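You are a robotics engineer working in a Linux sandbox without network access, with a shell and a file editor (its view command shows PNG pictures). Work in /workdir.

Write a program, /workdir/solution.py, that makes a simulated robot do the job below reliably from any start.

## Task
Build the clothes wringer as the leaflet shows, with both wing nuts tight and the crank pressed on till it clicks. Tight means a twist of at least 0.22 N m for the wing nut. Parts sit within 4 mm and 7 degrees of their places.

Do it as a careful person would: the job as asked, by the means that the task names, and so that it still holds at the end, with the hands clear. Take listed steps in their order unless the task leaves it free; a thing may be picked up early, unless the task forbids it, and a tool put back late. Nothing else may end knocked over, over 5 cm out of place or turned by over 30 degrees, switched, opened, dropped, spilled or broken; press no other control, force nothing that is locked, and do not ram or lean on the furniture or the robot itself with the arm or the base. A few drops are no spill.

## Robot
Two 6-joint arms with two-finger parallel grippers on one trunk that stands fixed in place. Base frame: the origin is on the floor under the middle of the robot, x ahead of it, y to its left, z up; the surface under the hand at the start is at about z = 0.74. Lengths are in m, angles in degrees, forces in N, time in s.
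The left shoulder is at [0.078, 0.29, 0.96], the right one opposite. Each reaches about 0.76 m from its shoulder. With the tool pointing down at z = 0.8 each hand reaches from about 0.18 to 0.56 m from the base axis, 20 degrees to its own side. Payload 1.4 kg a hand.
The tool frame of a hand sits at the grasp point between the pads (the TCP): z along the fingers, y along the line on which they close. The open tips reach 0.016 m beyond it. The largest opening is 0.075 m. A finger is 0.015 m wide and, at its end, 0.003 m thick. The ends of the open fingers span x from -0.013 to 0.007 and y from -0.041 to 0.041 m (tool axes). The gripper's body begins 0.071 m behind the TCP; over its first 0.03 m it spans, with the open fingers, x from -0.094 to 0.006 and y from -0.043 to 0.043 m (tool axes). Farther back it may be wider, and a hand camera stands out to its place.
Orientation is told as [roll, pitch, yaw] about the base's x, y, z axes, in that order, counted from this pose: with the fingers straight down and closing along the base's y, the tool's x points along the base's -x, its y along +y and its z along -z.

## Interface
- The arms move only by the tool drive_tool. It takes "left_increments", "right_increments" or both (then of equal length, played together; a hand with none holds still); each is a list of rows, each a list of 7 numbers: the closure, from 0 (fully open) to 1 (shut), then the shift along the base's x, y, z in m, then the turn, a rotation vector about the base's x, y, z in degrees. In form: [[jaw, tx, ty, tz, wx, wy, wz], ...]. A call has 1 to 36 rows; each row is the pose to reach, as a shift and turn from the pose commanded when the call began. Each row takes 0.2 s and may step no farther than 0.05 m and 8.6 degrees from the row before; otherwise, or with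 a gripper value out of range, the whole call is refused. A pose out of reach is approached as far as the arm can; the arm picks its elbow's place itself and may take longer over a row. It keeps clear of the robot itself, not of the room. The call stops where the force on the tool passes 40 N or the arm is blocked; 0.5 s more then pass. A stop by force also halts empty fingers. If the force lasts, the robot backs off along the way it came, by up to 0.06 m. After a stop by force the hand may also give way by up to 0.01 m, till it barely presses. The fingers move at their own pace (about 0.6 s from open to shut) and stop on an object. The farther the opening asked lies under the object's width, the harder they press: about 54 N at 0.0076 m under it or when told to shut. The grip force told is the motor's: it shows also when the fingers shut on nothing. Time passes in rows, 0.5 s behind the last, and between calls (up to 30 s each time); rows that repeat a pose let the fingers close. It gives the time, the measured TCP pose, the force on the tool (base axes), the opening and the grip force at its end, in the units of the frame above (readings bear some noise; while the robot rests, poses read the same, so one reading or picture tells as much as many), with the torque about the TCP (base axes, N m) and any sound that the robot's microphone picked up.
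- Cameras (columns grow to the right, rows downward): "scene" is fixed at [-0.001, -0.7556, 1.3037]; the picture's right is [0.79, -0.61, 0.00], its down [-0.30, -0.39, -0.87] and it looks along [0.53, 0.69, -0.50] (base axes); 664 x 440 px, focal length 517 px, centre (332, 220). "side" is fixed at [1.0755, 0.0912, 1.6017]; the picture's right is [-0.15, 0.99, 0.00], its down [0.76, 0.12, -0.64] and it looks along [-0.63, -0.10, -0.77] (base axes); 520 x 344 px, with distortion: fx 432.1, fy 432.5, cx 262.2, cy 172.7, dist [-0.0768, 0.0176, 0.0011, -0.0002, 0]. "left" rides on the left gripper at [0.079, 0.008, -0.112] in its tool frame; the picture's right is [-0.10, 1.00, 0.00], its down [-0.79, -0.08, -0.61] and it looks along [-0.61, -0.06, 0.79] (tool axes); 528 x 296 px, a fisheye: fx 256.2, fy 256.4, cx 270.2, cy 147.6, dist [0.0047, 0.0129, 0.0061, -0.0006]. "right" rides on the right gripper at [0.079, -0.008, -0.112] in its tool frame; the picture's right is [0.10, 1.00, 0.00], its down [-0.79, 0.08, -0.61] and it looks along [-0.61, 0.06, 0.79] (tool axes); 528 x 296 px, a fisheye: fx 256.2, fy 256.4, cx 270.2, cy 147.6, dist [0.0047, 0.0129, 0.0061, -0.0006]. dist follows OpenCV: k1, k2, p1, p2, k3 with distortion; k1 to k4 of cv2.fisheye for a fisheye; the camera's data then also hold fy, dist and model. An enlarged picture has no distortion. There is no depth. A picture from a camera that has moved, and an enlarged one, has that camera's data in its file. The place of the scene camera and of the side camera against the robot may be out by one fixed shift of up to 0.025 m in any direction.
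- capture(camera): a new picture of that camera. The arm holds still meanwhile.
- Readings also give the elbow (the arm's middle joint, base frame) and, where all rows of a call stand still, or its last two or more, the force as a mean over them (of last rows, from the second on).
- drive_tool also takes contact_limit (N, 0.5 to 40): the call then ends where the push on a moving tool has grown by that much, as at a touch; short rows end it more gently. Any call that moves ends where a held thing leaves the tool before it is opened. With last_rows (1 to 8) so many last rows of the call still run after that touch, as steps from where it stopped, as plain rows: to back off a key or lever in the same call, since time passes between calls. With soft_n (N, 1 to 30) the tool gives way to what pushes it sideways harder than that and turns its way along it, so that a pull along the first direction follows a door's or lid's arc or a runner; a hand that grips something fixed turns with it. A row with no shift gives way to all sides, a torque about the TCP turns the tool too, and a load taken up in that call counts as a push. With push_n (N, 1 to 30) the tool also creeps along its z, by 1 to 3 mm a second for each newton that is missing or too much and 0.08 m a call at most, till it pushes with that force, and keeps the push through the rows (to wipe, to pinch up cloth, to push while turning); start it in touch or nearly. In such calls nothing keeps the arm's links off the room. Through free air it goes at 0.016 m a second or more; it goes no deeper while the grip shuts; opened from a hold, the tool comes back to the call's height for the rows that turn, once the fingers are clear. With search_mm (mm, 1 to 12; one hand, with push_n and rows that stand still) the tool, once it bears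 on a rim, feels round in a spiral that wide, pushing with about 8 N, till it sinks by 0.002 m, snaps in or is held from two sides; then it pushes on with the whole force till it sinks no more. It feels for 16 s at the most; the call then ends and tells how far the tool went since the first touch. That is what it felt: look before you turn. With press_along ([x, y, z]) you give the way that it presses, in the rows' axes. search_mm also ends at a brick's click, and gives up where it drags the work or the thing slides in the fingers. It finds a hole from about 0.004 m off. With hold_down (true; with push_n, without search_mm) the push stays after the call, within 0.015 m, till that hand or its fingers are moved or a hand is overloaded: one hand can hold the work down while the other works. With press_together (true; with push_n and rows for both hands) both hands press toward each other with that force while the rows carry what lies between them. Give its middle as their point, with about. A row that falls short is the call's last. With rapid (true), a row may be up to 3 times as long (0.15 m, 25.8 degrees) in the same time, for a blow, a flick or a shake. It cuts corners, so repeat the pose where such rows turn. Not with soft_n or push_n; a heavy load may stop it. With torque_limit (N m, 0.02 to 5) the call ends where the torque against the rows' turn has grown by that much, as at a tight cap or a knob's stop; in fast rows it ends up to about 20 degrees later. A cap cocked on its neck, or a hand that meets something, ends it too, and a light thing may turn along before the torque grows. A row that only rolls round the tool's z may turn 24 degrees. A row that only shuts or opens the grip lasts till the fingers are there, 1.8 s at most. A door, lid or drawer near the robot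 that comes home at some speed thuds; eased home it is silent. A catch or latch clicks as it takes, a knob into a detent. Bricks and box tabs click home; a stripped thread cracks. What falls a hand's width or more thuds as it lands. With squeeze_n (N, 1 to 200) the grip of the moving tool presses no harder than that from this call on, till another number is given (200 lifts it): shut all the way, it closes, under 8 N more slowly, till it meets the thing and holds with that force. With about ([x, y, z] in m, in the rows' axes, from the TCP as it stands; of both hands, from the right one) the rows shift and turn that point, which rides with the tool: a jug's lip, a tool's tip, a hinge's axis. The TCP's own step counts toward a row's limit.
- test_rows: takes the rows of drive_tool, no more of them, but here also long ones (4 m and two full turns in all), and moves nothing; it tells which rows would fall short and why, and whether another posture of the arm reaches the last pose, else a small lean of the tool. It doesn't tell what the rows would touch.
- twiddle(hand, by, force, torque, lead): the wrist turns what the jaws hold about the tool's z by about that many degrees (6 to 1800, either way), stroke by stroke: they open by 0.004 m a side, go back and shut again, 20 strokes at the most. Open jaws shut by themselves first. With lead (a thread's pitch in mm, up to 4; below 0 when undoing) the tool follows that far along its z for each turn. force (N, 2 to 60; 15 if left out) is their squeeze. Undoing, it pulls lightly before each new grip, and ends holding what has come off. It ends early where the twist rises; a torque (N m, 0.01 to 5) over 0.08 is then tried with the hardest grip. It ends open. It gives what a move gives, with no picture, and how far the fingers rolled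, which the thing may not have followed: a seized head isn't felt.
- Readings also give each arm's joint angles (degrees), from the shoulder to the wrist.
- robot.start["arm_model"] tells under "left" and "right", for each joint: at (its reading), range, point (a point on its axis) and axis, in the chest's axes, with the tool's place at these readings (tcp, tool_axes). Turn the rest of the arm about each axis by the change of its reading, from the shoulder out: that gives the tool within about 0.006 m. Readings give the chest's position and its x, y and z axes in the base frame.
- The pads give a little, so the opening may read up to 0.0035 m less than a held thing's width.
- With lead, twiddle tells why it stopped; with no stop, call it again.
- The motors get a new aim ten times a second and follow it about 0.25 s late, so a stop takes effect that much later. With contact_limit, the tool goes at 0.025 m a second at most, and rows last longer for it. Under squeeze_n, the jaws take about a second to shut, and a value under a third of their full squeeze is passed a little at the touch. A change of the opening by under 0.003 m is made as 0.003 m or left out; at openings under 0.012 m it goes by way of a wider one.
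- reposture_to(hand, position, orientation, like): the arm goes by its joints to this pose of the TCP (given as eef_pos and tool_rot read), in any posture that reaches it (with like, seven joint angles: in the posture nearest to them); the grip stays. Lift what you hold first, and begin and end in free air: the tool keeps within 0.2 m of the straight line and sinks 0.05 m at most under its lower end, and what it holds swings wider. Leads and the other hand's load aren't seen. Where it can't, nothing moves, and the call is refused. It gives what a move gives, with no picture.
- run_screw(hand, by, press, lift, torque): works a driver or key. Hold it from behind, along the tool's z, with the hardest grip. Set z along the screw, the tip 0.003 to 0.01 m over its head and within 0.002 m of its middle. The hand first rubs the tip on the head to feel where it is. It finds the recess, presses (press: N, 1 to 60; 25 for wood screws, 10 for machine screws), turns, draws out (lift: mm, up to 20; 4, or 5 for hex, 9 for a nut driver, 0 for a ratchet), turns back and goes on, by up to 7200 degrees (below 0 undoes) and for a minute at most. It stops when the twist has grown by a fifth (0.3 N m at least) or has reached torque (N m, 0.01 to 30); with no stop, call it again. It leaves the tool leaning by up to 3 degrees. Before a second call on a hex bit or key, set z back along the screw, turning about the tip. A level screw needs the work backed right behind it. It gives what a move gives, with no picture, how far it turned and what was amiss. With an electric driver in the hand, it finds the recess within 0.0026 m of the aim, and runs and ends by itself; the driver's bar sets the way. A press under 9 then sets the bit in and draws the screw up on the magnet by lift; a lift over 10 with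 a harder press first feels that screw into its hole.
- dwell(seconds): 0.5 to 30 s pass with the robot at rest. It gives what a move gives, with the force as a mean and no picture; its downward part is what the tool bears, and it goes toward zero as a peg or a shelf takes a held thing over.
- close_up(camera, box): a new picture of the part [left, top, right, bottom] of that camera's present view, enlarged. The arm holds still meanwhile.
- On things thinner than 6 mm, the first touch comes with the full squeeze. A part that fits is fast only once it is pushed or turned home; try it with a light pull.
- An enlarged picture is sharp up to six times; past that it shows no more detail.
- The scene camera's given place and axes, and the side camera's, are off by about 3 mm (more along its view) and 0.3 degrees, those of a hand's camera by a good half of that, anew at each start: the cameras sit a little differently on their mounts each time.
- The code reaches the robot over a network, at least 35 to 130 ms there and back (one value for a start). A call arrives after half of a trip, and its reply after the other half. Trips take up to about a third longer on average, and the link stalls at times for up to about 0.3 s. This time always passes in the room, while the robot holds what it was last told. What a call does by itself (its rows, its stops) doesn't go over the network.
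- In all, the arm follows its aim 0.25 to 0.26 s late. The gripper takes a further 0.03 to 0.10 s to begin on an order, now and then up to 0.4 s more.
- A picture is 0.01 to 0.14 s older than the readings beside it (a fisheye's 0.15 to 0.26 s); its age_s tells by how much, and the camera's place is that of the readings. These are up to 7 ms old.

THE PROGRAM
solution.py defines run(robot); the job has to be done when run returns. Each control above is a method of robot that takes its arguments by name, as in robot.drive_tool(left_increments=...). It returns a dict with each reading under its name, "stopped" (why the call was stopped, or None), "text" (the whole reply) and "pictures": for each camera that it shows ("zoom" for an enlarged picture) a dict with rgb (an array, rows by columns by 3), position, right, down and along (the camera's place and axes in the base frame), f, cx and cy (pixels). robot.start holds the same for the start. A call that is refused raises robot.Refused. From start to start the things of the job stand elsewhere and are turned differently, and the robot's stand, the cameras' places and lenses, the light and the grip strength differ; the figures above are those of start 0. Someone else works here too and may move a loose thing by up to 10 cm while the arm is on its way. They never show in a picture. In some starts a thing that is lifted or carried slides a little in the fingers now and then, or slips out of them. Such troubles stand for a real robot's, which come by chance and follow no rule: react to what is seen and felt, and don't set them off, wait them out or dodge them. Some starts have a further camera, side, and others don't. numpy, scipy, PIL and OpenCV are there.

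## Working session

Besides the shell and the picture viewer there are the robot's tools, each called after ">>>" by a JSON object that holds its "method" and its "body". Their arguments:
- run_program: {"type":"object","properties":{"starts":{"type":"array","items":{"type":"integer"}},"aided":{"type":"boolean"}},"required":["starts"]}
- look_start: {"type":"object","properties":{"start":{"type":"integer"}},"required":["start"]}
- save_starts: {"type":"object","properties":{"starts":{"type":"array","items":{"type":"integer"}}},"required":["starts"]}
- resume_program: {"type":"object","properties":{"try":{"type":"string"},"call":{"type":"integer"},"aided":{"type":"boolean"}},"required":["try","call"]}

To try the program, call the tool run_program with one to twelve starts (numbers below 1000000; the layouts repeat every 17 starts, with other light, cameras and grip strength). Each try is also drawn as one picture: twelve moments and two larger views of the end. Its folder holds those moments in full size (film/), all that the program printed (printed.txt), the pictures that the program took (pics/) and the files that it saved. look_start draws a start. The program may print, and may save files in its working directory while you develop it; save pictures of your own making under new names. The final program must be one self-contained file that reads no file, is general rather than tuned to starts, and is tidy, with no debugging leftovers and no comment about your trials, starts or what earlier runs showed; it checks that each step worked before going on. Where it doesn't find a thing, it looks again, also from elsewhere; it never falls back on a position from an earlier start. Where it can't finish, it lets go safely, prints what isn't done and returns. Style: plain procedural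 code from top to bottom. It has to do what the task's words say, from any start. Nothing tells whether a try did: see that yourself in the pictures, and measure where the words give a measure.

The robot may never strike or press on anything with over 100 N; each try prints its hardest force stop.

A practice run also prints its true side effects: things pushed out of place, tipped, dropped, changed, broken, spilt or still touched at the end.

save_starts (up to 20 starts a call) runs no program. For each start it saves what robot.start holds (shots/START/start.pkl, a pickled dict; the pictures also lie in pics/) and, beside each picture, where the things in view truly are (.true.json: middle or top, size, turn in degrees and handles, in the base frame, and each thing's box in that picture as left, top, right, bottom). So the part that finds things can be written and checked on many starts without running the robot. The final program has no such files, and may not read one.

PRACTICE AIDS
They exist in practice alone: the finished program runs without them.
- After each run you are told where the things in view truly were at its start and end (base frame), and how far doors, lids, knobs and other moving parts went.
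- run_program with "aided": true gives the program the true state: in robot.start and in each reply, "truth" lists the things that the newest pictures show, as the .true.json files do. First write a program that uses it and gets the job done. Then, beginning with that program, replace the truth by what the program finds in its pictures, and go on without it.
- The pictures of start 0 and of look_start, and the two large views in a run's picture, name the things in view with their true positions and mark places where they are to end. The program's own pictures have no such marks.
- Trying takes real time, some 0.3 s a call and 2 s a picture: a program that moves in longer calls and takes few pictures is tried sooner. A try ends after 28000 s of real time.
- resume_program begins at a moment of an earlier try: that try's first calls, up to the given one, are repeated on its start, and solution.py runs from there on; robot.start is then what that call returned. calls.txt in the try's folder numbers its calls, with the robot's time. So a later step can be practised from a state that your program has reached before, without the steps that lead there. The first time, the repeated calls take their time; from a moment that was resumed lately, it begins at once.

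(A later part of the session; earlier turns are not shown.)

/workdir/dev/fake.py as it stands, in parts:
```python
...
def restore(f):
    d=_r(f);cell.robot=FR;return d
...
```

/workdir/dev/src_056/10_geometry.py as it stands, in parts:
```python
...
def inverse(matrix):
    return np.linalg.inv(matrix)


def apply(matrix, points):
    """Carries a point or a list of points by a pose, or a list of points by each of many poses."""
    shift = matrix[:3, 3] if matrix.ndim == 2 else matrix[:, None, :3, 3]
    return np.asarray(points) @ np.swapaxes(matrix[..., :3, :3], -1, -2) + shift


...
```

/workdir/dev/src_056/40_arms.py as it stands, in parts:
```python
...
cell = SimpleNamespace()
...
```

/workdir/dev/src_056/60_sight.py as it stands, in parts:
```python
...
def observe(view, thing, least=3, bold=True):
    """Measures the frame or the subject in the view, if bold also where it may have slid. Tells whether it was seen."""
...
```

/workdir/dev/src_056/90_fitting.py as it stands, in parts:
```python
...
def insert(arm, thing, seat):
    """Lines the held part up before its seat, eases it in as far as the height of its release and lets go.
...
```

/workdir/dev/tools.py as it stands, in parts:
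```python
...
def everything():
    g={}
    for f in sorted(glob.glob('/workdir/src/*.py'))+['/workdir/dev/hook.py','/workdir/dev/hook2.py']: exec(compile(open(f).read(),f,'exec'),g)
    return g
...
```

```bash
cd /workdir; cat src/30_vision.py src/50_motion.py
```

```text
# ---------------------------------------------------------------- fitting models to pictures

MARGIN = 1.5 * MM


def make_view(picture):
    axes = np.column_stack([picture['right'], picture['down'], picture['along']])
    tones = cv2.GaussianBlur(np.log(picture['rgb'].astype(np.float32) + 25), (0, 0), 0.7)
    return SimpleNamespace(rgb=picture['rgb'], tones=tones, f=picture['f'], cx=picture['cx'], cy=picture['cy'],
                           pose=pose(picture['position'], Rotation.from_matrix(axes).as_matrix()),
                           screens=[], responses={})


def project(view, points):
    local = apply(inverse(view.pose), points)
    return local[..., :2] / np.maximum(local[..., 2:], 0.01) * view.f + (view.cx - 0.5, view.cy - 0.5)


def in_picture(view, pixels, border=4):
    return ((pixels > border) & (pixels < np.array(view.rgb.shape[1::-1]) - 1 - border)).all(-1)


def visible_edges(view, model, place, screens=(), most=500, anywhere=False):
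    """Indices of the model's edge samples that the view shows; with anywhere, if nothing else were in the way.

    Samples close beside the outline of a nearer body don't count, for that outline would be taken for them.
    """
    eye = apply(inverse(place), view.pose[:3, 3])
    rays = unit(eye - model.points)
    first, second = (rays * model.first).sum(1), (rays * model.second).sum(1)
    shown = np.where(model.sharp, np.maximum(first, second) > 0, first * second < 0)
    shown &= np.abs((rays * model.tangents).sum(1)) < 0.97
    index = np.flatnonzero(shown)
    if not anywhere:
        index = index[in_picture(view, project(view, apply(place, model.points[index])))]
    index = index[::len(index) // (2 * most) + 1]
    index = index[~hidden(model, eye, model.points[index])]
    for nearer, margin in () if anywhere else ((0, -0.15 * MM), (8 * MM, MARGIN)):
        points = apply(place, model.points[index] + nearer * rays[index])
        index = index[~screened(list(screens) + view.screens, view.pose[:3, 3], points, margin)]
    return index


def edge_pixels(view, points, tangents):
    """Where edge samples lie in the picture, and the edges' normals there."""
    pixels = project(view, points)
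    ways = unit(project(view, points + 0.1 * MM * tangents) - pixels)
    return pixels, ways[..., ::-1] * (1, -1)


def edge_slopes(view, points, normals, pivot):
    """How many pixels edge samples move along their normals for a shift of the pivot and a turn about it."""
    local = apply(inverse(view.pose), points)
    pull = np.column_stack([normals, -(normals * local[:, :2]).sum(1) / local[:, 2]])
    pull = pull * view.f / local[:, 2:] @ view.pose[:3, :3].T
    return np.hstack([pull, np.cross(points - pivot, pull)])


def edge_candidates(view, pixels, normals, reach):
    """The edges that cross each sample's normal: their offsets in pixels and their strengths from 0 to 1."""
    across = np.arange(-reach - 2, reach + 3)[None, :, None, None] * normals[:, None, None]
    along = np.arange(-4, 5, 2)[None, None, :, None] * (normals[:, ::-1] * (1, -1))[:, None, None]
    grid = (pixels[:, None, None] + across + along).astype(np.float32).reshape(len(pixels), -1, 2)
    strips = cv2.remap(view.tones, grid, None, cv2.INTER_LINEAR, borderMode=cv2.BORDER_REPLICATE)
    strips = strips.reshape(len(pixels), -1, 5, 3)
    steps = strips[:, 2:] - strips[:, :-2]
    mean = steps.mean(2)
    slope = np.sqrt((mean ** 2).mean(2))
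    scatter = np.sqrt(((steps - mean[:, :, None]) ** 2).mean((2, 3)))
    before, here, after = slope[:, :-2], slope[:, 1:-1], slope[:, 2:]
    offsets = np.arange(-reach, reach + 1) + ((after - before) / (4 * here - 2 * before - 2 * after + 1e-9)).clip(-1, 1)
    strengths = here ** 2 / (here ** 2 + 0.035 ** 2 + 2 * scatter[:, 1:-1] ** 2)
    return offsets, strengths * ((here >= before) & (here > after))


def refine(views, bodies, pivot, slack, reaches=(12, 5, 3), screens=()):
    """Moves rigidly joined bodies, a list of (model, pose), until their edges meet the pictures' edges.

    The slack is the 6 x 6 spread of the shift of the pivot and of the turn about it (radians) that is
    believed possible. Returns the motion, the share of the edges that were met and the information gained.
    """
    belief = np.linalg.inv(slack)
    total, information, met, seen = np.zeros(6), belief, 0.0, 0.0
    motion = np.eye(4)
    for reach in reaches:
        slopes, offsets, strengths, weights = [], [], [], []
        placed = [(model, motion @ place) for model, place in bodies]
        for view in views:
            for number, (model, place) in enumerate(placed):
                index = visible_edges(view, model, place, list(screens) + placed[:number] + placed[number + 1:])
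                if len(index) < 3:
                    continue
                points = apply(place, model.points[index])
                pixels, normals = edge_pixels(view, points, model.tangents[index] @ place[:3, :3].T)
                slopes.append(edge_slopes(view, points, normals, pivot + total[:3]))
                found = edge_candidates(view, pixels, normals, reach)
                offsets.append(found[0])
                strengths.append(found[1])
                weights.append((model.lengths[index] * view.f / apply(inverse(view.pose), points)[:, 2] / 8).clip(0, 1))
        if not slopes:
            return SimpleNamespace(motion=motion, score=0.0, count=0.0, information=0 * belief)
        slopes, offsets, strengths, weights = map(np.concatenate, (slopes, offsets, strengths, weights))
        step = np.zeros(6)
        for width in np.geomspace(max(reach / 2, 1.2), max(reach / 6, 1.0), 7):
            misses = offsets - (slopes @ step)[:, None]
            likely = strengths * np.exp(-0.5 * (misses / width) ** 2)
            trust = weights * likely.sum(1) / (likely.sum(1) + 0.25) / (2 * width) ** 2
            miss = (likely * misses).sum(1) / (likely.sum(1) + 1e-9)
            information = slopes.T * trust @ slopes + belief
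            step += np.linalg.solve(information, slopes.T @ (trust * miss) - belief @ (total + step))
        misses = offsets - (slopes @ step)[:, None]
        met, seen = weights @ (strengths * np.exp(-0.5 * (misses / 1.5) ** 2)).max(1), weights.sum()
        motion = moved(pose(pivot + total[:3]), step[:3], np.degrees(step[3:])) @ pose(-pivot - total[:3]) @ motion
        total += step
    return SimpleNamespace(motion=motion, score=met / seen, count=seen, information=information - belief)


def spread_of(shift, degrees, axes=np.eye(3)):
    """A 6 x 6 spread from the uncertainties along and about three axes."""
    result = np.zeros((6, 6))
    result[:3, :3] = axes * (np.ones(3) * shift) ** 2 @ axes.T
    result[3:, 3:] = axes * np.radians(np.ones(3) * degrees) ** 2 @ axes.T
    return result


def responses(view, shrink):
    """Maps of how clear an edge is near each pixel, for eight directions, on a smaller picture."""
    if shrink not in view.responses:
        small = cv2.resize(view.tones, None, fx=1 / shrink, fy=1 / shrink, interpolation=cv2.INTER_AREA)
        dx, dy = cv2.Sobel(small, cv2.CV_32F, 1, 0) / 4, cv2.Sobel(small, cv2.CV_32F, 0, 1) / 4
        xx, xy, yy = (dx * dx).mean(2), (dx * dy).mean(2), (dy * dy).mean(2)
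        power = xx + yy
        clear = power / (power + 0.06 ** 2 + 0.7 * cv2.GaussianBlur(power, (0, 0), 2.5))
        maps = []
        for angle in np.arange(8) * np.pi / 8:
            c, s = np.cos(angle), np.sin(angle)
            agree = (c * c * xx + 2 * c * s * xy + s * s * yy) / (power + 1e-9)
            layer = cv2.dilate((clear * agree ** 4).astype(np.float32), np.ones((2, 2)))
            maps.append(cv2.GaussianBlur(layer, (0, 0), 0.8))
        view.responses[shrink] = np.array(maps)
    return view.responses[shrink]


def slide_scores(view, points, tangents, reach, shrink):
    """How well edge samples fit for each shift across the picture of up to reach small pixels."""
    pixels, normals = edge_pixels(view, points, tangents)
    maps = responses(view, shrink)
    ways = np.round(np.arctan2(normals[:, 1], normals[:, 0]) * 8 / np.pi).astype(int) % 8
    cells = np.round((pixels + 0.5) / shrink).astype(int)
    steps = np.arange(-reach, reach + 1)
    rows = (cells[:, 1, None] + steps).clip(0, maps.shape[1] - 1)
    columns = (cells[:, 0, None] + steps).clip(0, maps.shape[2] - 1)
    return maps[ways[:, None, None], rows[:, :, None], columns[:, None, :]].mean(0)


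def best_shifts(scores, count):
    """The highest separate peaks of a map of slide_scores, as (score, shift in small pixels)."""
    rows, columns = np.nonzero(scores >= cv2.dilate(scores, np.ones((5, 5))))
    order = np.argsort(-scores[rows, columns])[:count]
    return [(scores[rows[k], columns[k]], np.array([columns[k], rows[k]]) - len(scores) // 2) for k in order]


def sideways(view, point, pixels):
    """The shift, square to the view, that moves a point by so many pixels."""
    return view.pose[:3, :2] @ pixels * apply(inverse(view.pose), point)[2] / view.f


def either_way(span, step):
    count = round(min(span / step, 4))
    return np.linspace(-span, span, 2 * count + 1) if count else [0]


def register(view, body, pivot, slack, screens=(), tries=3):
    """Like refine for one body in one view, where it may lie as far off as the slack allows.

    It tries out shifts across the picture together with the two other motions that warp the body's image most.
    """
    model, place = body
    index = visible_edges(view, model, place, screens)
    if len(index) < 10:
        return SimpleNamespace(motion=np.eye(4), score=0.0, count=0.0, information=0 * slack)
    index = index[::len(index) // 250 + 1]
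    points, tangents = apply(place, model.points[index]), model.tangents[index] @ place[:3, :3].T
    across, sight = view.pose[:3, :2], unit(pivot - view.pose[:3, 3])
    depth = max(0.05, apply(inverse(view.pose), pivot)[2])
    reach = min(120, 2 * np.sqrt(np.trace(across.T @ slack[:3, :3] @ across)) * view.f / depth)
    shrink = int(np.clip(reach / 20, 2, 4))
    others = np.column_stack([np.r_[sight, 0, 0, 0], np.eye(6)[:, 3:]])
    others = others @ np.linalg.cholesky(others.T @ slack @ others)
    normals = edge_pixels(view, points, tangents)[1]
    warps = edge_slopes(view, points, normals, pivot) @ others
    _, sizes, modes = np.linalg.svd(warps - normals @ np.linalg.lstsq(normals, warps, rcond=0.05)[0], full_matrices=False)
    steps = 1.5 * shrink * np.sqrt(len(points)) / sizes
    guesses = []
    for first in either_way(1.8, steps[0]):
        for second in either_way(1.5, steps[1]):
            twist = others @ (first * modes[0] + second * modes[1])
            start = moved(pose(pivot), twist[:3], np.degrees(twist[3:])) @ pose(-pivot)
            scores = slide_scores(view, apply(start, points), tangents @ start[:3, :3].T, int(reach / shrink) + 1, shrink)
            guesses += [(score, shifted(start, sideways(view, pivot, shift * shrink))) for score, shift in best_shifts(scores, tries)]
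    fits = []
    for _, guess in sorted(guesses, key=lambda entry: -entry[0])[:tries]:
        fit = refine([view], [(model, guess @ place)], apply(guess, pivot), slack, (5 * shrink, 3 * shrink, 4, 3), screens)
        fit.motion = fit.motion @ guess
        fits.append(fit)
    return max(fits, key=lambda fit: fit.score)


# ---------------------------------------------------------------- moving

def follow_play(arm, commands):
    """Keeps track of the side of its play on which each joint will lie after these commands."""
    motor = arm.joints
    for joints in joints_for(arm, np.array(commands)) - arm.sag:
        step = motor.clip(joints - LAG - 0.1, joints + LAG + 0.1) - motor
        motor, arm.play = motor + step, (arm.play + step / PLAY).clip(-1, 1)


def yielding(arm, joints, points, force):
    """By how many degrees the soft joints give way, in each of many postures, when a point of the hand pushes with a force."""
    links = link_poses(arm, joints)
    links[6] = links[6] @ pose(-TCP_ASIDE * X)
    torques = [(link[:, :3, :3] @ axis * np.cross(points - link[:, :3, 3], force)).sum(1) for link, axis in zip(links[1:], AXES)]
    return np.transpose(torques) / STIFFNESS


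def braced(arm, commands):
    """The commands, changed by as much as the joints give way under the load that the hand bears or is to exert."""
    tools = np.array(commands)
    joints = joints_for(arm, tools)
    loads = [(apply(thing.pose, thing.model.centre), thing.borne * Z) for thing in held_by(arm)]
    loads += [(0 * Z, HAND_WEIGHT * Z)] + arm.thrusts
    joints = joints + sum(yielding(arm, joints, apply(tools, point[None])[:, 0], force) for point, force in loads)
    return list(tool_at(arm, joints.clip(JOINT_LOW - 1, JOINT_HIGH + 1)))


def drive(arm, commands, pace=0.04, **options):
    """Leads the arm through commanded poses, at most pace (m) a row. Returns why it was stopped, if it was."""
    follow_play(arm, commands)
    path, corners = [], braced(arm, commands)
    for start, end in zip([arm.sent] + corners, corners):
        length, angle = gap(start, end)
        count = int(max(length / pace, angle / min(7.5, 400 * pace))) + 1
        path += [blend(start, end, step / count) for step in range(1, count + 1)]
    while path:
        count = next((n for n, place in enumerate(path) if n == 36 or gap(place, arm.sent)[1] > 95), len(path))
        closure = float(np.clip(1 - arm.opening / OPENING, 0, 1))
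        rows = [[closure, *np.concatenate(difference(place, arm.sent)).tolist()] for place in path[:count]]
        reply = cell.robot.drive_tool(**{arm.name + '_increments': rows}, **options)
        take_readings(reply)
        if reply['stopped']:
            for either in cell.arms:
                either.command, either.sent, either.thrusts = either.reading, either.reading, []
            return reply['stopped']
        if 'out of reach' in reply['text']:
            arm.command = tool_at(arm, arm.joints + arm.sag)
            arm.sent = braced(arm, [arm.command])[0]
            return 'a pose was out of reach'
        arm.sent, path = path[count - 1], path[count:]
    arm.command = commands[-1]
    return None


def drive_freely(arm, commands, pace=0.04):
    stopped = drive(arm, commands, pace)
    if stopped:
        raise RuntimeError(f'the {arm.name} arm was stopped: {stopped}')


def set_jaws(arm, opening, **options):
    arm.opening = min(opening, OPENING)
    drive(arm, [arm.command], **options)


def joint_line(start, end, step=5):
    return np.linspace(start, end, int(np.abs(end - start).max() / step) + 2)[1:]


def leading(arm, postures):
    """Commands that lead each joint by its sag and by the lag that its friction gives, and the joints' last ways."""
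    ways = np.zeros(6)
    last, commands = arm.joints, []
    lead = joints_for(arm, arm.command) - arm.joints
    for joints in postures:
        moving = np.abs(joints - last) > 0.15
        ways, last = np.where(moving, np.sign(joints - last), ways), np.where(moving, joints, last)
        commands.append(tool_at(arm, joints + np.where(ways == 0, lead, arm.sag + ways * LAG)))
    return commands, ways


def learn_sag(arm, missed):
    """Takes over most of what the joints missed, but little of a miss so wide that something must have been in the way."""
    arm.sag = arm.sag + 0.7 * missed / max(1, gap(tool_at(arm, arm.joints + missed), arm.reading)[0] / 0.008, np.abs(missed).max() / 5)


def limit_sag(arm):
    """A large sag only holds for the posture in which it was learnt."""
    arm.sag = arm.sag / max(1, np.abs(arm.sag).max())


def follow(arm, postures, pace=0.04):
    """Moves through joint postures in free air."""
    commands, ways = leading(arm, postures)
    drive_freely(arm, commands + commands[-1:], pace)
    if gap(arm.reading, tool_at(arm, postures[-1]))[0] > 0.02:
        relax(arm)
        raise RuntimeError(f'the {arm.name} arm fell short of its goal')
    learn_sag(arm, np.abs(ways) * (postures[-1] - arm.joints))


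def glide(arm, *targets, pace=0.02):
    """Moves the tool along straight lines through true poses."""
    start, postures = arm.reading, []
    for target in targets:
        end = reading_for(arm, target)
        length, angle = gap(start, end)
        count = int(max(length / pace, angle / 6)) + 1
        postures += [joints_for(arm, blend(start, end, step / count)) for step in range(1, count + 1)]
        start = end
    follow(arm, postures, 1.5 * pace)


def work(arm, targets, pace=0.04, **options):
    """Moves the tool through true poses while it is in touch with something. Returns why it was stopped, if it was."""
    return drive(arm, leading(arm, [joints_for(arm, reading_for(arm, target)) for target in targets])[0], pace, **options)


def relax(arm):
    """Takes the push off the tool where it stands."""
    arm.thrusts = []
    limit_sag(arm)
    drive(arm, [tool_at(arm, (arm.joints + arm.sag).clip(JOINT_LOW, JOINT_HIGH))] * 2, 0.01)


def settle(arm, target, way=-Z, run_up=0.014):
    """Brings the tool to a true pose with a slow run-up along the way.

    The joints stick, slip and have play. They only come to rest alike if they always arrive from the same side.
    """
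    wanted = reading_for(arm, target)
    run = joints_for(arm, wanted) - joints_for(arm, shifted(wanted, -run_up * way))
    ways = np.where(np.abs(run) > 0.1, np.sign(run), (1, 1, 1, 1, -1, -1))
    play, arm.play = arm.play, ways
    joints = joints_for(arm, reading_for(arm, target))
    arm.play = play
    run = ways * np.maximum(np.abs(run), 2 * PLAY + 0.25)
    aim = joints + arm.sag + ways * LAG
    start = aim - run - 2 * ways * LAG
    drive_freely(arm, [tool_at(arm, posture) for posture in (start, start, *(aim - share * run for share in (0.7, 0.45, 0.25, 0.1, 0, 0)))])
    learn_sag(arm, joints - arm.joints)


def surroundings(arm, but=()):
    """The bodies that the arm must keep clear of."""
    things = [thing for thing in cell.things if thing.holder is not arm and not any(thing is other for other in but)]
    return bodies_of(things) + cell.fixtures + arm_bodies(other_arm(arm))


def height_of(movers, places):
    """The height of the movers' lowest corner at each place."""
    corners = np.vstack([apply(offset, model.corners) for model, offset in movers])
    return (places[:, 2, :3] @ corners.T).min(1) + places[:, 2, 3]


def room_over_stand(links):
    """The forearm's clearance from the robot's own platform, whose model is drawn a little large."""
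    return clearance([(FOREARM, np.eye(4))], links[3], [(STAND, np.eye(4))], 0.02) + 5 * MM


def room_along(arm, postures, width=None):
    """The clearance of the arm, with what it holds, at each of the postures. The robot keeps a wrist well off the other forearm."""
    links = link_poses(arm, np.array(postures))
    tools = true_pose(arm, links[6])
    movers = gripper(arm.width if width is None else width) + [(thing.model, thing.pose) for thing in held_by(arm)]
    obstacles, other = surroundings(arm), arm_bodies(other_arm(arm))
    cap, berth = 0.025, 0.015
    return np.minimum.reduce([clearance(movers, tools, obstacles, cap), height_of(movers, tools) - cell.table - 8 * MM,
                              clearance([(WRIST, np.eye(4))], links[4], obstacles, cap),
                              clearance([(WRIST, np.eye(4))], links[4], other[5:], cap + berth) - berth,
                              clearance([(FOREARM, np.eye(4))], links[3], other, cap),
                              room_over_stand(links)])


def wind_out(arm, reading):
    """Postures that lead from a pose toward the open space before the robot, each step to where there is most room."""
    steps, run = 0.016 * unit(np.delete(block(*[(-1, 0, 1)] * 3), 13, axis=0)), []
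    way = unit((0.27, reading[1, 3] / 2 + 0.1 * arm.side, 1.1) - reading[:3, 3])
    for _ in range(20):
        postures = joints_for(arm, shifted(reading, steps))
        merits = 10 * np.log(room_along(arm, postures).clip(0, 0.02) + 2 * MM) + leeway(postures).clip(None, 3) + 250 * steps @ way
        reading = shifted(reading, steps[merits.argmax()])
        run.append(postures[merits.argmax()])
    return np.array(run)


def ways_off(arm, reading, winding):
    """Runs of postures that lead from a pose into more open space: straight, upward after a step aside, or winding."""
    back = -reading[:3, 2]
    homeward = unit((arm.foot - reading[:3, 3]) * (1, 1, 0))
    shifts = (0.04 * Z, 0.05 * back, 0.1 * Z, 0.07 * (Z + homeward), 0.11 * back, 0.18 * Z, 0.05 * Z - 0.12 * X,
              0.1 * Z - 0.18 * X, 0.15 * Z + 0.1 * homeward, 0.25 * Z + 0.1 * homeward, 0.12 * Z + 0.2 * homeward)
    paths = [np.outer((0.25, 0.5, 0.75, 1), shift) for shift in shifts]
    paths += [step + np.outer((0, 0.05, 0.1, 0.15), Z) for step in (0.03 * X, -0.03 * X, 0.04 * back)]
    runs = [joints_for(arm, shifted(reading, path)) for path in paths]
    if winding:
        wound = wind_out(arm, reading)
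        runs += [wound[:count] for count in (4, 8, 14, 20)]
    return [[]] + [list(run) for run in runs if leeway(run).min() > -3]


def route(arm, goal, worst=150):
    """The joint postures of a short and roomy way to a true pose, or None if all ways are worse than allowed."""
    start, end = arm.joints, joints_for(arm, reading_for(arm, goal))
    if leeway(end) < -4:
        return None
    ends = tool_at(arm, np.array([start, end]))
    tight = room_along(arm, [start, end])
    marks = np.array([(0, 0, 0), (0.05, 0, -0.06), (-0.05, 0.04, -0.06)])

    def lines(corners):
        return np.vstack([joint_line(a, b, 2.0) for a, b in zip(corners, corners[1:])])

    def length(corners):
        return np.abs(np.diff(corners, axis=0)[:, :4]).max(1).sum()

    def narrowness(corners, every=1):
        """A cost for passing near things, other than by leaving or entering the two ends."""
        if len(corners) == 1:
            return 0.0
        postures = lines(corners)[::-every]
        away = np.linalg.norm(apply(tool_at(arm, postures), marks)[:, None] - apply(ends, marks), axis=3).max(2)
        room = room_along(arm, postures)
        least = room[room < (np.minimum(tight, 0.012) - 2.5 * MM + np.maximum(0.12 * away, 0.3 * away - 0.006)).min(1)].min(initial=0.02)
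        return 1 / max(least + 2 * MM, 1e-9) - 1 / 0.022

    outs = [(run, narrowness(run)) for run in ([start] + run for run in ways_off(arm, ends[0], worst > 200))]
    ins = [(run, narrowness(run)) for run in (run[::-1] + [end] for run in ways_off(arm, ends[1], worst > 200))]
    plans = []
    for out, leaving in outs:
        for into, entering in ins:
            middle = (out[-1] + into[0]) / 2
            raised = np.r_[middle[0], -15, 80, 85, middle[4:]]
            for via in ([], [(middle + raised) / 2], [raised]):
                plans.append((length(out + via + into) + leaving + entering + 10 * len(via), out, via, into))
    best, limit = None, length([start, end]) + worst
    for cost, out, via, into in sorted(plans, key=lambda plan: plan[0]):
        crossing = [out[-1], *via, into[0]]
        if cost < limit and cost + narrowness(crossing, 6) < limit and cost + narrowness(crossing) < limit:
            best, limit = out + via + into, cost + narrowness(crossing)
    return None if best is None else lines(best)


def travel(arm, goal, postures=None):
    """Moves along a route, the slower the less room it has."""
    for worst in (90, 1500):
        postures = route(arm, goal, worst) if postures is None else postures
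    if postures is None:
        raise RuntimeError(f'no clear way for the {arm.name} arm')
    limit_sag(arm)
    postures = np.vstack([arm.joints, postures])
    points = tool_at(arm, postures)
    steps = np.array([max(length / 0.035, angle / 6.5) for length, angle in map(gap, points, points[1:])])
    room = minimum_filter1d(room_along(arm, postures), 4)[1:]
    times = np.r_[0, np.cumsum(steps / np.interp(room, (0.003, 0.012, 0.024), (0.16, 0.33, 1)))]
    moments = np.linspace(0, times[-1], int(times[-1]) + 2)[1:]
    follow(arm, np.column_stack([np.interp(moments, times, column) for column in postures.T]), 0.048)


def rest_pose(arm):
    return tool_pose((0.27, 0.42 * arm.side, 1.05), 20, 25 * arm.side)


def park(arm):
    """Brings the arm to its rest, and before it the other one if that is in the way."""
    if gap(true_pose(arm), rest_pose(arm))[0] > 0.04:
        postures = route(arm, rest_pose(arm), 120)
        postures = route(arm, rest_pose(arm), 300) if postures is None else postures
        if postures is None and gap(true_pose(other_arm(arm)), rest_pose(other_arm(arm)))[0] > 0.04:
            travel(other_arm(arm), rest_pose(other_arm(arm)))
        travel(arm, rest_pose(arm), postures)
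```

```bash
cd /workdir; cat dev/u6.py; cat dev/tools.py | head -80; cat dev/x11.py; cat dev/x9.py; ls runs | head -100; ls keep; cat dev/prune.py
```

```text
import sys;sys.path.insert(0,'/workdir/dev')
from tools import *
g=everything();globals().update(g)
d=restore('/workdir/runs/056_start118/st/0084.pkl');v=d['views'][0]
try:
    print(observe(v,cell.frame,6)); print(observe(v,cell.subject))
except Exception: traceback.print_exc()
for f in ('114/st/noway1019','115/st/noway0975'):
    d=restore('/workdir/runs/056_start%s.pkl'%f);arm=d['arm'];print(f,arm.name,say(d['goal']),inF(d['goal']),postures_for(arm,d['goal']))
    for a in cell.arms:
        print(' ',a.name,say(true_pose(a)),inF(true_pose(a)),mm(true_pose(a)[:3,3]),a.joints,'room',mm(room_along(a,[a.joints])),'w',a.width)
        names=['f1','f2','hand','cam','wrist','fore']
        for n,b in zip(names,arm_bodies(a)):
            for k,o in [(t.kind,(t.model,place_of(t))) for t in cell.things]+[('fix%d'%i,o) for i,o in enumerate(cell.fixtures)]+list(zip(names,arm_bodies(other_arm(a)))):
                c=clearance([b],np.eye(4)[None],[o],0.04)[0]
                if c<0.03: print('     ',n,k,mm(c))
    print(' goal room',mm(room_along(arm,[joints_for(arm,reading_for(arm,d['goal']))])), 'to rest',[route(a,rest_pose(a),1500) is not None for a in cell.arms])
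import sys,os,json,glob,pickle,time
def load(*names):
    g={}
    for n in names: exec(compile(open(glob.glob(f'/workdir/src/{n}*.py')[0]).read(),n,'exec'),g)
    return g
import numpy as np,cv2
def pic(run,n):
    f=glob.glob('/workdir/runs/%03d_*/pics/%03d_*.png'%(run,n))[0]
    d=json.load(open(f[:-3]+'json'));d['rgb']=cv2.imread(f)[:,:,::-1].copy();return d
def overlay(G,view,bodies,scale=1.5,screens=(),cols=((0,255,255),(255,0,255),(0,0,255),(255,255,0)),text=''):
    im=cv2.resize(view.rgb[:,:,::-1],None,fx=scale,fy=scale,interpolation=cv2.INTER_CUBIC)
    for k,(m,p) in enumerate(bodies):
        i=G['visible_edges'](view,m,p,list(screens)+[b for j,b in enumerate(bodies) if j!=k],most=3000)
        px=(G['project'](view,G['apply'](p,m.points[i]))+.5)*scale-.5
        for u,v in px: cv2.circle(im,(int(u*16),int(v*16)),12,cols[k%len(cols)],-1,cv2.LINE_AA,4)
    cv2.putText(im,text,(3,14),0,.5,(0,255,0),1)
    return im
def tile(ims,n,out='/workdir/v/s.png'):
    H=max(i.shape[0] for i in ims);W=max(i.shape[1] for i in ims)
    ims=[cv2.copyMakeBorder(i,0,H-i.shape[0],0,W-i.shape[1],0) for i in ims]
    while len(ims)%n: ims.append(np.zeros_like(ims[0]))
    cv2.imwrite(out,np.vstack([np.hstack(ims[i:i+n]) for i in range(0,len(ims),n)]))
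def truth(s):
    T={}
    for f in glob.glob(f'/workdir/shots/{s}/pics/*.true.json'):
        for t in json.load(open(f))['things']: T[(t['name'],tuple(t['centre']))]=t
    return list(T.values())
def everything():
    g={}
    for f in sorted(glob.glob('/workdir/src/*.py'))+['/workdir/dev/hook.py','/workdir/dev/hook2.py']: exec(compile(open(f).read(),f,'exec'),g)
    return g
def rundir(r): return sorted(glob.glob('/workdir/runs/%s*'%r))[-1]
def experiment(robot):
    take_readings(robot.start)
    _wrap('nudge', lambda t: log('NUDGE', inF(middle_of(t))), lambda r, t: log(' nudged', inF(middle_of(t))))
    seat = cell.seats[13]
    for _ in range(10):
        try:
            if held_things(): break
            advance(seat)
        except cell.mishaps as trouble:
            print(f'{seat.kind}: {trouble}'); seat.troubles += 1; recover(seat)
def experiment(robot):
    set_up(robot); cell.seats = leaflet_seats()
    _wrap('find_small_parts', lambda views, *a, **k: dump(dict(cell=vars(cell), views=views), f'st/small{DEV.calls:04d}.pkl'))
    find_frame(); survey()
002_start0
003_start0
004_start0
005_start0
005_start6
006_start14
007_start1
008_start1
009_start1
010_start15
010_start2
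010_start6
010_start7
010_start8
010_start9
011_start0
012_start0
013_start0
014_start0
015_start0
016_start0
017_start0
018_start0
019_start0
020_start0
021_start0
022_start0
023_start0
024_start0
025_start0
026_start0
027_start0
028_start0
029_start0
030_start0
031_start0
032_start0
033_start0
034_start0
035_start0
036_start0
037_start0
038_start2
038_start4
038_start9
039_start2
040_start2
041_start17
041_start18
041_start19
041_start23
041_start25
041_start26
042_start34
042_start35
042_start36
042_start37
042_start38
042_start39
042_start40
042_start41
042_start42
042_start43
043_start34
044_start34
045_start34
049_start61
049_start63
049_start66
049_start69
049_start70
049_start72
049_start76
049_start81
049_start82
049_start84
049_start90
049_start94
052_start102
052_start71
052_start74
052_start75
052_start79
052_start80
052_start83
052_start85
052_start88
052_start91
052_start92
052_start96
053_start101
053_start105
053_start107
053_start109
053_start111
053_start119
053_start86
053_start87
053_start89
053_start93
# prune.py RUN : keeps only the states near troubles
import sys,glob,re,os,shutil
for d in glob.glob(f'/workdir/runs/{sys.argv[1]}*'):
    last=0;keep=[]
    for l in open(d+'/out.txt'):
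        m=re.match(r'\[(\d+) ',l)
        if m: last=int(m[1])
        elif re.match('[a-z ]+: ',l): keep.append(last)
    keep+= [int(a.split(':')[1]) for a in sys.argv[2:] if d.endswith('start'+a.split(':')[0])]
    for f in glob.glob(d+'/st/[0-9]*.pkl'):
        n=int(f[-8:-4])
        if not any(k-45<n<k+25 for k in keep): os.remove(f)
    shutil.rmtree(d+'/pics',ignore_errors=True)
```

```bash
cd /workdir; cat src/40_arms.py src/60_sight.py
```

```text
# ---------------------------------------------------------------- the arms and what is known of the cell

cell = SimpleNamespace()

OPENING = 0.075
TOOL_DOWN = np.diag([-1.0, 1.0, -1.0])
LINKS = ((0, 0, 0), (0.02, 0, 0), (0, 0, 0.264), (0, 0, 0.2524), (0, 0, 0.0738), (0, 0, 0.1665))
AXES = (Z, Y, Y, Y, -X, Z)
TCP_ASIDE = 0.044
JOINT_LOW = np.array([-120, -85, 4, -74, -82, -118])
JOINT_HIGH = np.array([120, 115, 158, 101, 82, 118])
LAG = np.array([0.28, 0.75, 0.45, 0.25, 0.48, 0.38])
PLAY = 0.15
STIFFNESS = np.radians([80, 80, 80, 10, 10, 10])
HAND_WEIGHT = 0.4
MIDDLING = np.array([0, 25, 80, 45, 0, 0])


def link_poses(arm, joints):
    """The poses of the arm's foot and its six links, for one posture or many; the last is the tool's."""
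    poses = [pose(arm.foot + 0 * joints[..., :3])]
    for link, axis, angle in zip(LINKS, AXES, joints.T):
        poses.append(poses[-1] @ pose(link, rot(axis, angle)))
    return poses[:-1] + [poses[-1] @ pose(TCP_ASIDE * X)]


def tool_at(arm, joints):
    return link_poses(arm, joints)[-1]


def joints_for(arm, tools):
    """The joint angles for one or many tool poses; out of reach, the elbow's angle is negative."""
    x, z = tools[..., :3, 0], tools[..., :3, 2]
    centre = tools[..., :3, 3] - TCP_ASIDE * x - LINKS[5][2] * z - arm.foot
    heading = np.arctan2(centre[..., 1], centre[..., 0])
    out = np.stack([np.cos(heading), np.sin(heading), 0 * heading], -1)
    swing = np.arcsin((z * np.cross(Z, out)).sum(-1).clip(-1, 1))
    pitch = np.arctan2((z * out).sum(-1), z[..., 2]) % (2 * np.pi)
    reach = (centre * out).sum(-1) - LINKS[1][0] - LINKS[4][2] * np.sin(pitch)
    height = centre[..., 2] - LINKS[4][2] * np.cos(pitch)
    upper, fore = LINKS[2][2], LINKS[3][2]
    bend = (reach ** 2 + height ** 2 - upper ** 2 - fore ** 2) / (2 * upper * fore)
    elbow = np.where(bend < 1, np.arccos(bend.clip(-1, 1)), 1 - bend)
    shoulder = np.arctan2(reach, height) - np.arctan2(fore * np.sin(elbow), upper + fore * np.cos(elbow))
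    unrolled = np.cos(pitch)[..., None] * out - np.sin(pitch)[..., None] * Z
    roll = np.arctan2((x * np.cross(z, unrolled)).sum(-1), (x * unrolled).sum(-1))
    return np.degrees(np.stack([heading, shoulder, elbow, pitch - shoulder - elbow, swing, roll], -1))


def leeway(joints):
    """Degrees to the nearest joint limit; near a stretched elbow they count less."""
    room = np.minimum(joints - JOINT_LOW, JOINT_HIGH - joints)
    return np.minimum(room.min(-1), (joints[..., 2] - 14) / 2)


def tool_pose(position, tilt=0, yaw=0, roll=0):
    """A tool pose that points down, rolled about itself, tilted away from the robot and then turned."""
    return pose(position, rot(Z, yaw) @ rot(Y, -tilt) @ rot(Z, roll) @ TOOL_DOWN)


def take_readings(reply):
    cell.sounds += reply['text'].partition('heard:')[2].partition('\n')[0]
    for arm in cell.arms:
        angles = Rotation.from_euler('xyz', reply[arm.name + '_tool_rot'], degrees=True)
        arm.reading = pose(reply[arm.name + '_eef_pos'], angles.as_matrix() @ TOOL_DOWN)
        arm.joints = joints_for(arm, arm.reading)
        arm.width = reply[arm.name + '_gripper_width']
        arm.force = np.array(reply[arm.name + '_wrist_force'])
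        arm.torque = np.array(reply[arm.name + '_torque'])


def other_arm(arm):
    return cell.arms[arm is cell.arms[0]]


# The motors' readings miss the true poses. A Kalman filter learns a small twist of every link of both arms
# from the pictures. It also holds the errors of the frame's pose and of the subject, the part in work.

ARM_ERRORS = 59
FRAME_ERRORS = slice(2 * ARM_ERRORS, 2 * ARM_ERRORS + 6)
SUBJECT_ERRORS = slice(2 * ARM_ERRORS + 6, 2 * ARM_ERRORS + 12)
LOCAL_DOUBT = np.r_[[1.2 * MM] * 3, [np.radians(0.25)] * 3]


def arm_doubts():
    """The sizes expected of the links' twists, of the joints' sag and play and of what these leave unexplained."""
    twists = [np.r_[[2 * MM] * 3, np.radians((0.5 if link < 4 else 1.5) + 1.5 * np.abs(axis))]
              for link, axis in enumerate((0 * Z, *AXES))]
    return np.r_[np.concatenate(twists), np.radians([0.2, 0.2, 0.5, 0.5, 0.5] + [PLAY] * 6), LOCAL_DOUBT]


def carried(place, point):
    """Turns a twist in the axes of a pose into the shift of a point and the turn, in base axes."""
    axes = place[..., :3, :3]
    return np.block([[axes, np.cross(axes, (point - place[..., :3, 3])[..., None], axis=-2)], [0 * axes, axes]])


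def error_effects(arm, joints, point):
    """How each of the arm's errors shifts a point that rides with the tool, and turns the tool."""
    links = link_poses(arm, joints)
    effects = [carried(link, point) for link in links]
    origins = np.array([link[..., :3, 3] for link in links])
    hinges = np.stack([effect[..., 3:] @ axis for effect, axis in zip(effects[1:], AXES)], -1)
    masses = ((1.4, origins[2:4].mean(0)), (1.0, origins[3:5].mean(0)), (1.2, origins[5:].mean(0)))
    for joint in range(1, 6):
        load = sum(mass * np.cross(centre - origins[joint + 1], -9.8 * Z) for mass, centre in masses[min(joint - 1, 2):])
        effects.append(hinges[..., [joint]] * (load * hinges[..., 3:, joint]).sum(-1)[..., None, None])
    return np.concatenate(effects + [hinges * arm.play, carried(pose(origins[6]), point)], -1)


def true_pose(arm, reading=None):
    reading = arm.reading if reading is None else reading
    error = error_effects(arm, joints_for(arm, reading), reading[..., :3, 3]) @ cell.errors[arm.errors]
    return moved(reading, error[..., :3], np.degrees(error[..., 3:]))


def reading_for(arm, true):
    reading = true
    for _ in range(4):
        reading = moved(reading, *difference(true, true_pose(arm, reading)))
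    return reading


def postures_for(arm, trues):
    """The joint angles for many true poses, roughly: the arm's errors are taken for mere offsets of its joints."""
    return joints_for(arm, trues) + MIDDLING - joints_for(arm, true_pose(arm, tool_at(arm, MIDDLING)))


def age_errors():
    """The unexplained part of an arm's error fades as the arm leaves the posture where it was seen."""
    for arm in cell.arms:
        kept = np.exp(-np.linalg.norm(arm.joints - arm.seen_joints) / 100 - 0.02)
        local = np.arange(arm.errors.stop - 6, arm.errors.stop)
        cell.errors[local] *= kept
        cell.doubt[local] *= kept
        cell.doubt[:, local] *= kept
        cell.doubt[local, local] += (1 - kept ** 2) * LOCAL_DOUBT ** 2
        arm.seen_joints = arm.joints


def set_doubt(errors, spread):
    cell.doubt[errors] = cell.doubt[:, errors] = 0
    cell.doubt[errors, errors] = spread


def make_thing(kind, place, holder=None):
    """A part's pose is kept relative to its holder: an arm, the frame, or none for a loose part.

    Home is where it last lay, borne the weight (N) with which it hangs on a hand.
    """
    return SimpleNamespace(kind=kind, model=FRAME if kind == 'frame' else MODELS[kind], pose=place, holder=holder,
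                           home=place, borne=0.0, spins=np.zeros(len(COILS)))


def place_of(thing):
    if thing.holder is None:
        return thing.pose
    return (cell.frame.pose if thing.holder is cell.frame else true_pose(thing.holder)) @ thing.pose


def hand_over(thing, holder):
    """Keeps the thing where it is, but relative to another holder."""
    place = place_of(thing)
    thing.pose, thing.holder = np.eye(4), holder
    thing.pose = inverse(place_of(thing)) @ place


def held_by(holder):
    return [thing for thing in cell.things if thing.holder is holder]


def bodies_of(things):
    return [(thing.model, place_of(thing)) for thing in things]


def gripper(width):
    return [(FINGERS[side], pose(side * width / 2 * Y)) for side in (1, -1)] + [(HAND, np.eye(4)), (CAMERA, np.eye(4))]


def arm_bodies(arm, tool=None, width=None):
    """The gripper, the wrist and the forearm, as they are or as they would be at a true pose."""
    links = link_poses(arm, arm.joints if tool is None else postures_for(arm, tool))
    tool, width = (true_pose(arm), arm.width) if tool is None else (tool, width)
    return [(model, tool @ offset) for model, offset in gripper(width)] + [(WRIST, links[4]), (FOREARM, links[3])]


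def set_up(robot):
    cell.robot, cell.mishaps = robot, (RuntimeError, ValueError, IndexError, robot.Refused)
    cell.arms = [SimpleNamespace(name=name, side=side, foot=np.array([0.06, 0.3 * side, 0]) + robot.start['chest position'],
                                 errors=slice(number * ARM_ERRORS, (number + 1) * ARM_ERRORS), sag=np.zeros(6),
                                 play=np.zeros(6), thrusts=[], tried=[])
                 for number, (name, side) in enumerate((('left', 1), ('right', -1)))]
    cell.sounds = ''
    take_readings(robot.start)
    for arm in cell.arms:
        arm.lens = robot.start['pictures'][arm.name]
        arm.mount = inverse(arm.reading) @ make_view(arm.lens).pose
        arm.command = arm.sent = arm.reading
        arm.opening, arm.seen_joints = min(arm.width, OPENING), arm.joints
    cell.doubt = np.diag(np.r_[arm_doubts(), arm_doubts(), np.zeros(12)] ** 2)
    cell.errors = np.zeros(len(cell.doubt))
    cell.frame, cell.subject, cell.things, cell.fixtures = None, None, [], [(STAND, np.eye(4))]
    cell.table, cell.lost = 0.74, {kind: [] for kind in MODELS}


# ---------------------------------------------------------------- looking with the hands' cameras

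GOOD_FIT = 0.42


def eye_of(arm):
    return apply(true_pose(arm), arm.mount[:3, 3])


def in_lens(arm, points, tools=None):
    """Where the hand's fisheye shows points, as the hand stands or at true poses, and how far within its picture that is."""
    local = apply(inverse((true_pose(arm) if tools is None else tools) @ arm.mount), points)
    angles = np.arctan2(np.linalg.norm(local[..., :2], axis=-1), local[..., 2])
    pixels = (arm.lens['cx'], arm.lens['cy']) + arm.lens['f'] * angles[..., None] * unit(local[..., :2])
    return pixels, np.minimum(pixels, arm.lens['rgb'].shape[1::-1] - pixels).min(-1)


def snap(arm, point, radius):
    """An enlarged picture of what lies within the radius of a point."""
    distance = np.linalg.norm(point - eye_of(arm))
    half = np.clip(arm.lens['f'] * np.arctan2(radius, distance), 25, 145)
    middle = in_lens(arm, point)[0].clip(half, np.array(arm.lens['rgb'].shape[1::-1]) - half)
    box = [int(edge) for edge in (*(middle - half), *(middle + half))]
    view = make_view(cell.robot.close_up(camera=arm.name, box=box)['pictures']['zoom'])
    view.arm, view.reading, view.width, view.other_arm = arm, arm.reading, arm.width, arm_bodies(other_arm(arm))
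    age_errors()
    update_view(view)
    return view


def update_view(view):
    tool = true_pose(view.arm, view.reading)
    view.pose = tool @ view.arm.mount
    view.screens = [(model, tool @ offset) for model, offset in gripper(view.width)[:3]] + view.other_arm + [(STAND, np.eye(4))]


def find_fingers(arm):
    """Corrects the camera's place on the hand from where it shows the fingers."""
    view = snap(arm, apply(true_pose(arm), -0.015 * Z), 0.06)
    view.pose, view.screens = arm.mount, [(HAND, np.eye(4))]
    fit = refine([view], gripper(arm.width)[:2], arm.mount[:3, 3], spread_of(2 * MM, 0.15), (14, 8, 4, 3))
    if fit.score > 0.3:
        arm.mount = inverse(fit.motion) @ arm.mount


def effects_on(thing, pivot):
    """How the filter's errors shift a thing's point and turn the thing."""
    effects = np.zeros((6, len(cell.errors)))
    if cell.frame in (thing, thing.holder):
        effects[:, FRAME_ERRORS] = carried(cell.frame.pose, pivot)
    elif thing.holder is not None:
        effects[:, thing.holder.errors] = error_effects(thing.holder, thing.holder.joints, pivot)
    if thing is cell.subject:
        effects[:, SUBJECT_ERRORS] = carried(place_of(thing) @ pose(thing.model.centre), pivot)
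    return effects


def doubt_against_frame(thing, pivot):
    effects = effects_on(thing, pivot) - effects_on(cell.frame, pivot)
    return effects @ cell.doubt @ effects.T


def take_up(thing, shift, degrees):
    """Makes the thing the subject, its pose in doubt by so much along and about the base's axes."""
    cell.subject = thing
    set_doubt(SUBJECT_ERRORS, spread_of(shift, degrees, place_of(thing)[:3, :3].T))


def upset(thing):
    """What the filter's doubt grows by if the frame or the subject has slid on the table or between the pads, or been shifted."""
    extra, errors = np.zeros_like(cell.doubt), FRAME_ERRORS if thing is cell.frame else SUBJECT_ERRORS
    if thing.holder in cell.arms:
        extra[errors, errors] = spread_of((6 * MM, 0.5 * MM, 6 * MM), (1, 10, 1), thing.pose[:3, :3].T)
    elif thing.holder is None and thing.model.size > 0.1:
        extra[errors, errors] = spread_of((8 * MM, 8 * MM, 0.1 * MM), (0.02, 0.02, 2), thing.pose[:3, :3].T)
    else:
        extra[errors, errors] = spread_of(6 * MM, min(10, 0.3 / thing.model.size))
    return extra


def fit_in(view, thing, doubt):
    """Fits a thing to the view near its expected pose. The evidence weighs the edges met against the surprise.

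    A roller's soft outline tells little of how it tips toward the camera, and a few of the frame's rounded edges little of its turn.
    """
    place = place_of(thing)
    screens = bodies_of(other for other in cell.things if other is not thing)
    shown = visible_edges(view, thing.model, place, screens)
    points = apply(place, thing.model.points[shown] if len(shown) else thing.model.centre[None])
    pivot, levers = points.mean(0), np.sqrt(points.var(0).sum() - points.var(0)) + MM
    effects = effects_on(thing, pivot)
    effects[:, view.arm.errors] -= error_effects(view.arm, joints_for(view.arm, view.reading), pivot)
    expected = effects @ doubt @ effects.T
    fit = register(view, (thing.model, place), pivot, 2 * expected + spread_of(0.7 * MM, 0.3), screens)
    shift, spin = difference(fit.motion @ pose(pivot), pose(pivot))
    sight = view.pose[:3, 3] - pivot
    angles = 0.1 + 0.01 / thing.model.size + np.array([3, 3, 0]) * ('roller' in thing.kind)
    flaws = spread_of(np.linalg.norm(sight) * np.array([0.001, 0.001, 0.003]), angles, facing(unit(sight)))
    flaws[3:, 3:] += np.diag(0.6 * MM / levers) ** 2 * (thing is cell.frame)
    fit.twist, fit.effects, fit.doubt = np.r_[shift, np.radians(spin)], effects, doubt
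    fit.weight = np.linalg.solve(np.eye(6) + fit.information @ (flaws + expected), fit.information)
    fit.evidence = fit.count * (fit.score - GOOD_FIT + 0.05 * (thing.kind == 'spring')) - fit.twist @ fit.weight @ fit.twist / 3
    return fit


def learn(view, fit):
    """Updates the filter, and the poses that it looks after, with a fit."""
    linked = fit.doubt @ fit.effects.T
    cell.errors += linked @ fit.weight @ fit.twist
    cell.doubt = fit.doubt - linked @ fit.weight @ linked.T
    cell.doubt = (cell.doubt + cell.doubt.T) / 2
    for body, errors, centre in ((cell.frame, FRAME_ERRORS, 0), (cell.subject, SUBJECT_ERRORS, 1)):
        if body is not None:
            pivot, twist = pose(centre * body.model.centre), cell.errors[errors]
            body.pose = body.pose @ pivot @ pose(twist[:3], rot(np.degrees(twist[3:]))) @ inverse(pivot)
        cell.errors[errors] = 0
    cell.table = cell.frame.pose[2, 3]
    update_view(view)


def observe(view, thing, least=3, bold=True):
    """Measures the frame or the subject in the view, if bold also where it may have slid. Tells whether it was seen."""
    fit = fit_in(view, thing, cell.doubt)
    usual_score, usual_surprise = (0.47, 40) if thing is cell.frame else (0.62, 20)
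    if bold and fit.count > 25 and (fit.score < usual_score or fit.twist @ fit.weight @ fit.twist > usual_surprise):
        bolder = fit_in(view, thing, cell.doubt + upset(thing))
        bolder.evidence -= 6 + 0.06 * bolder.count
        fit = max(fit, bolder, key=lambda fit: fit.evidence)
    if fit.evidence > least:
        learn(view, fit)
    return fit.evidence > least


def directions(leans, bearings):
    """Unit vectors that lean from the vertical by so many degrees, toward each of the bearings."""
    return [rot(Z, bearing) @ rot(Y, lean) @ Z for lean in leans for bearing in bearings]


def facing(side):
    """A rotation whose z axis points against the side."""
    return Rotation.align_vectors([-side], [Z])[0].as_matrix()


def look_from(arm, points, distance, sides, costs=None, avoid=()):
    """Moves the camera to see one or more points from one of the sides, the cheaper or else the earlier the better.

    The distance may differ from side to side. Tells whether the camera got there.
    """
    points, tools, merits = np.atleast_2d(points), [], []
    eyes = points.mean(0) + np.reshape(distance, (-1, 1)) * sides
    for side, eye, cost in zip(sides, eyes, np.linspace(0, 15, len(sides)) if costs is None else costs):
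        for raised in (15, 5):
            tools += list(pose(eye, rot(side, np.arange(0, 360, 20)) @ facing(side) @ rot(X, -raised)))
            merits += [raised / 3 - cost] * 18
    tools = np.array(tools) @ inverse(arm.mount)
    joints = postures_for(arm, tools)
    merits += leeway(joints).clip(None, 12) - np.abs(joints - arm.joints).max(1) / 20 - np.abs(joints[:, 5]) / 15
    movers = gripper(arm.width) + [(thing.model, thing.pose) for thing in held_by(arm)]
    if len(points) > 1:
        masked = screened(movers[:3], arm.mount[:3, 3], apply(inverse(tools), points).reshape(-1, 3), 4 * MM)
        merits -= 15 * (masked.reshape(len(tools), -1) | (in_lens(arm, points, tools)[1] < 25)).sum(1)
    usable = np.flatnonzero((leeway(joints) > 2) & (height_of(movers, tools) > cell.table + 0.03))
    usable = usable[clearance(movers, tools[usable], surroundings(arm) + list(avoid), 0.025) > 0.02]
    for index in usable[np.argsort(-merits[usable])][:30 + len(sides) // 3]:
        apart = clearance(arm_bodies(arm, tools[index], arm.width), np.eye(4)[None], avoid, 0.025)[0]
        postures = route(arm, tools[index]) if min(apart, room_along(arm, joints[[index]])[0]) > 0.018 else None
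        if postures is not None:
            travel(arm, tools[index], postures)
            return True
    return False


def blur_from(eye, point, thing, screens):
    """The 6 x 6 spread that a close picture of a point, taken from the eye, would leave in a thing's pose."""
    view = SimpleNamespace(pose=pose(eye, facing(unit(eye - point))), f=264 / 0.06 * np.linalg.norm(eye - point), cx=264, cy=264,
                           rgb=np.empty((528, 528, 0)), screens=screens)
    place, information = place_of(thing), inverse(spread_of(0.02, 10))
    index = visible_edges(view, thing.model, place, bodies_of(other for other in cell.things if other is not thing), most=150)
    if len(index):
        points = apply(place, thing.model.points[index])
        slopes = edge_slopes(view, points, edge_pixels(view, points, thing.model.tangents[index] @ place[:3, :3].T)[1], point)
        information += slopes.T @ slopes / 20
    return inverse(information)
```

```bash
cd /workdir; cat > dev/u7.py <<'E'
import sys;sys.path.insert(0,'/workdir/dev')
from tools import *
g=everything();globals().update(g)
d=restore('/workdir/runs/056_start118/st/0084.pkl');v=d['views'][0]
try:
    print(observe(v,cell.frame,6)); print(observe(v,cell.subject))
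except Exception:
    tb=sys.exc_info()[2]
    while tb:
        if tb.tb_frame.f_code.co_name=='refine':
            L=tb.tb_frame.f_locals
            print('slopes max',np.abs(L['slopes']).max(),'total',L['total'],'step',L['step'],'reach',L['reach'],'n',len(L['slopes']))
            print('depth',apply(inverse(L['view'].pose),L['points'])[:,2].min(), 'weights',L['weights'].min(),L['weights'].max())
            print(np.linalg.eigvalsh(L['information']),np.linalg.eigvalsh(L['belief']),np.linalg.eigvalsh(L['slack']))
        tb=tb.tb_next
E
python3 dev/u7.py; python3 dev/u6.py 2>&1 | tail -30
```

```text
True
slopes max 30753702704000.133 total [0. 0. 0. 0. 0. 0.] step [-0.    0.    0.    0.01 -0.    0.  ] reach 10 n 297
depth -0.012483135014594238 weights 0.0 1.0
[-4.12e+06 -8.97e+04  2.81e+06  6.64e+06  9.49e+08  7.41e+24] [    578.66   13734.84   18807.34  376706.11  393337.57 1405723.64] [0. 0. 0. 0. 0. 0.]
    raise LinAlgError("Singular matrix")
numpy.linalg.LinAlgError: Singular matrix
True
114/st/noway1019 right tilt10 yaw86 [-162.  -245.9   98.6] [  6.89   7.94 113.89  54.03   9.04 -83.71]
  left tilt20 yaw26 [-246.4  463.   309.3] [ 269.2  418.2 1049.5] [ 29.57 -13.42  86.63  89.34   0.14   3.7 ] room [25.] w 0.0683
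  right tilt90 yaw-13 [-64.7  57.8 104.4] [438.6   7.9 844.4] [ 62.56  59.26  89.29 -50.04 -74.36 -75.89] room [7.7] w 0.0325
      f1 frame 12.9
      f1 grey roller 25.5
      f1 feed board 7.7
      f2 frame 25.8
      f2 grey roller 26.5
      f2 cream roller 26.2
      f2 feed board 14.1
      wrist fix0 11.6
      fore fix0 12.4
 goal room [25.] to rest [True, False]
115/st/noway0975 right tilt20 yaw-25 [-241.1 -382.1  309.7] [-31.15 -13.36  86.3   87.71   2.84  -5.67]
  left tilt20 yaw26 [-222.6  457.9  310.4] [ 270.2  420.2 1050.7] [ 28.36 -12.    84.94  86.06  -1.11   5.75] room [25.] w 0.0681
  right tilt87 yaw-19 [-73.9  94.  102.9] [426.7  59.7 843.1] [ 61.28  55.31  97.61 -38.8  -79.43 114.37] room [3.4] w 0.0324
      f1 frame 21.7
      f1 grey roller 29.0
      f1 cream roller 26.1
      f1 feed board 10.7
      f2 frame 10.8
      f2 grey roller 29.0
      f2 feed board 10.0
      wrist fix0 3.4
      fore fix0 20.7
 goal room [25.] to rest [True, False]
```

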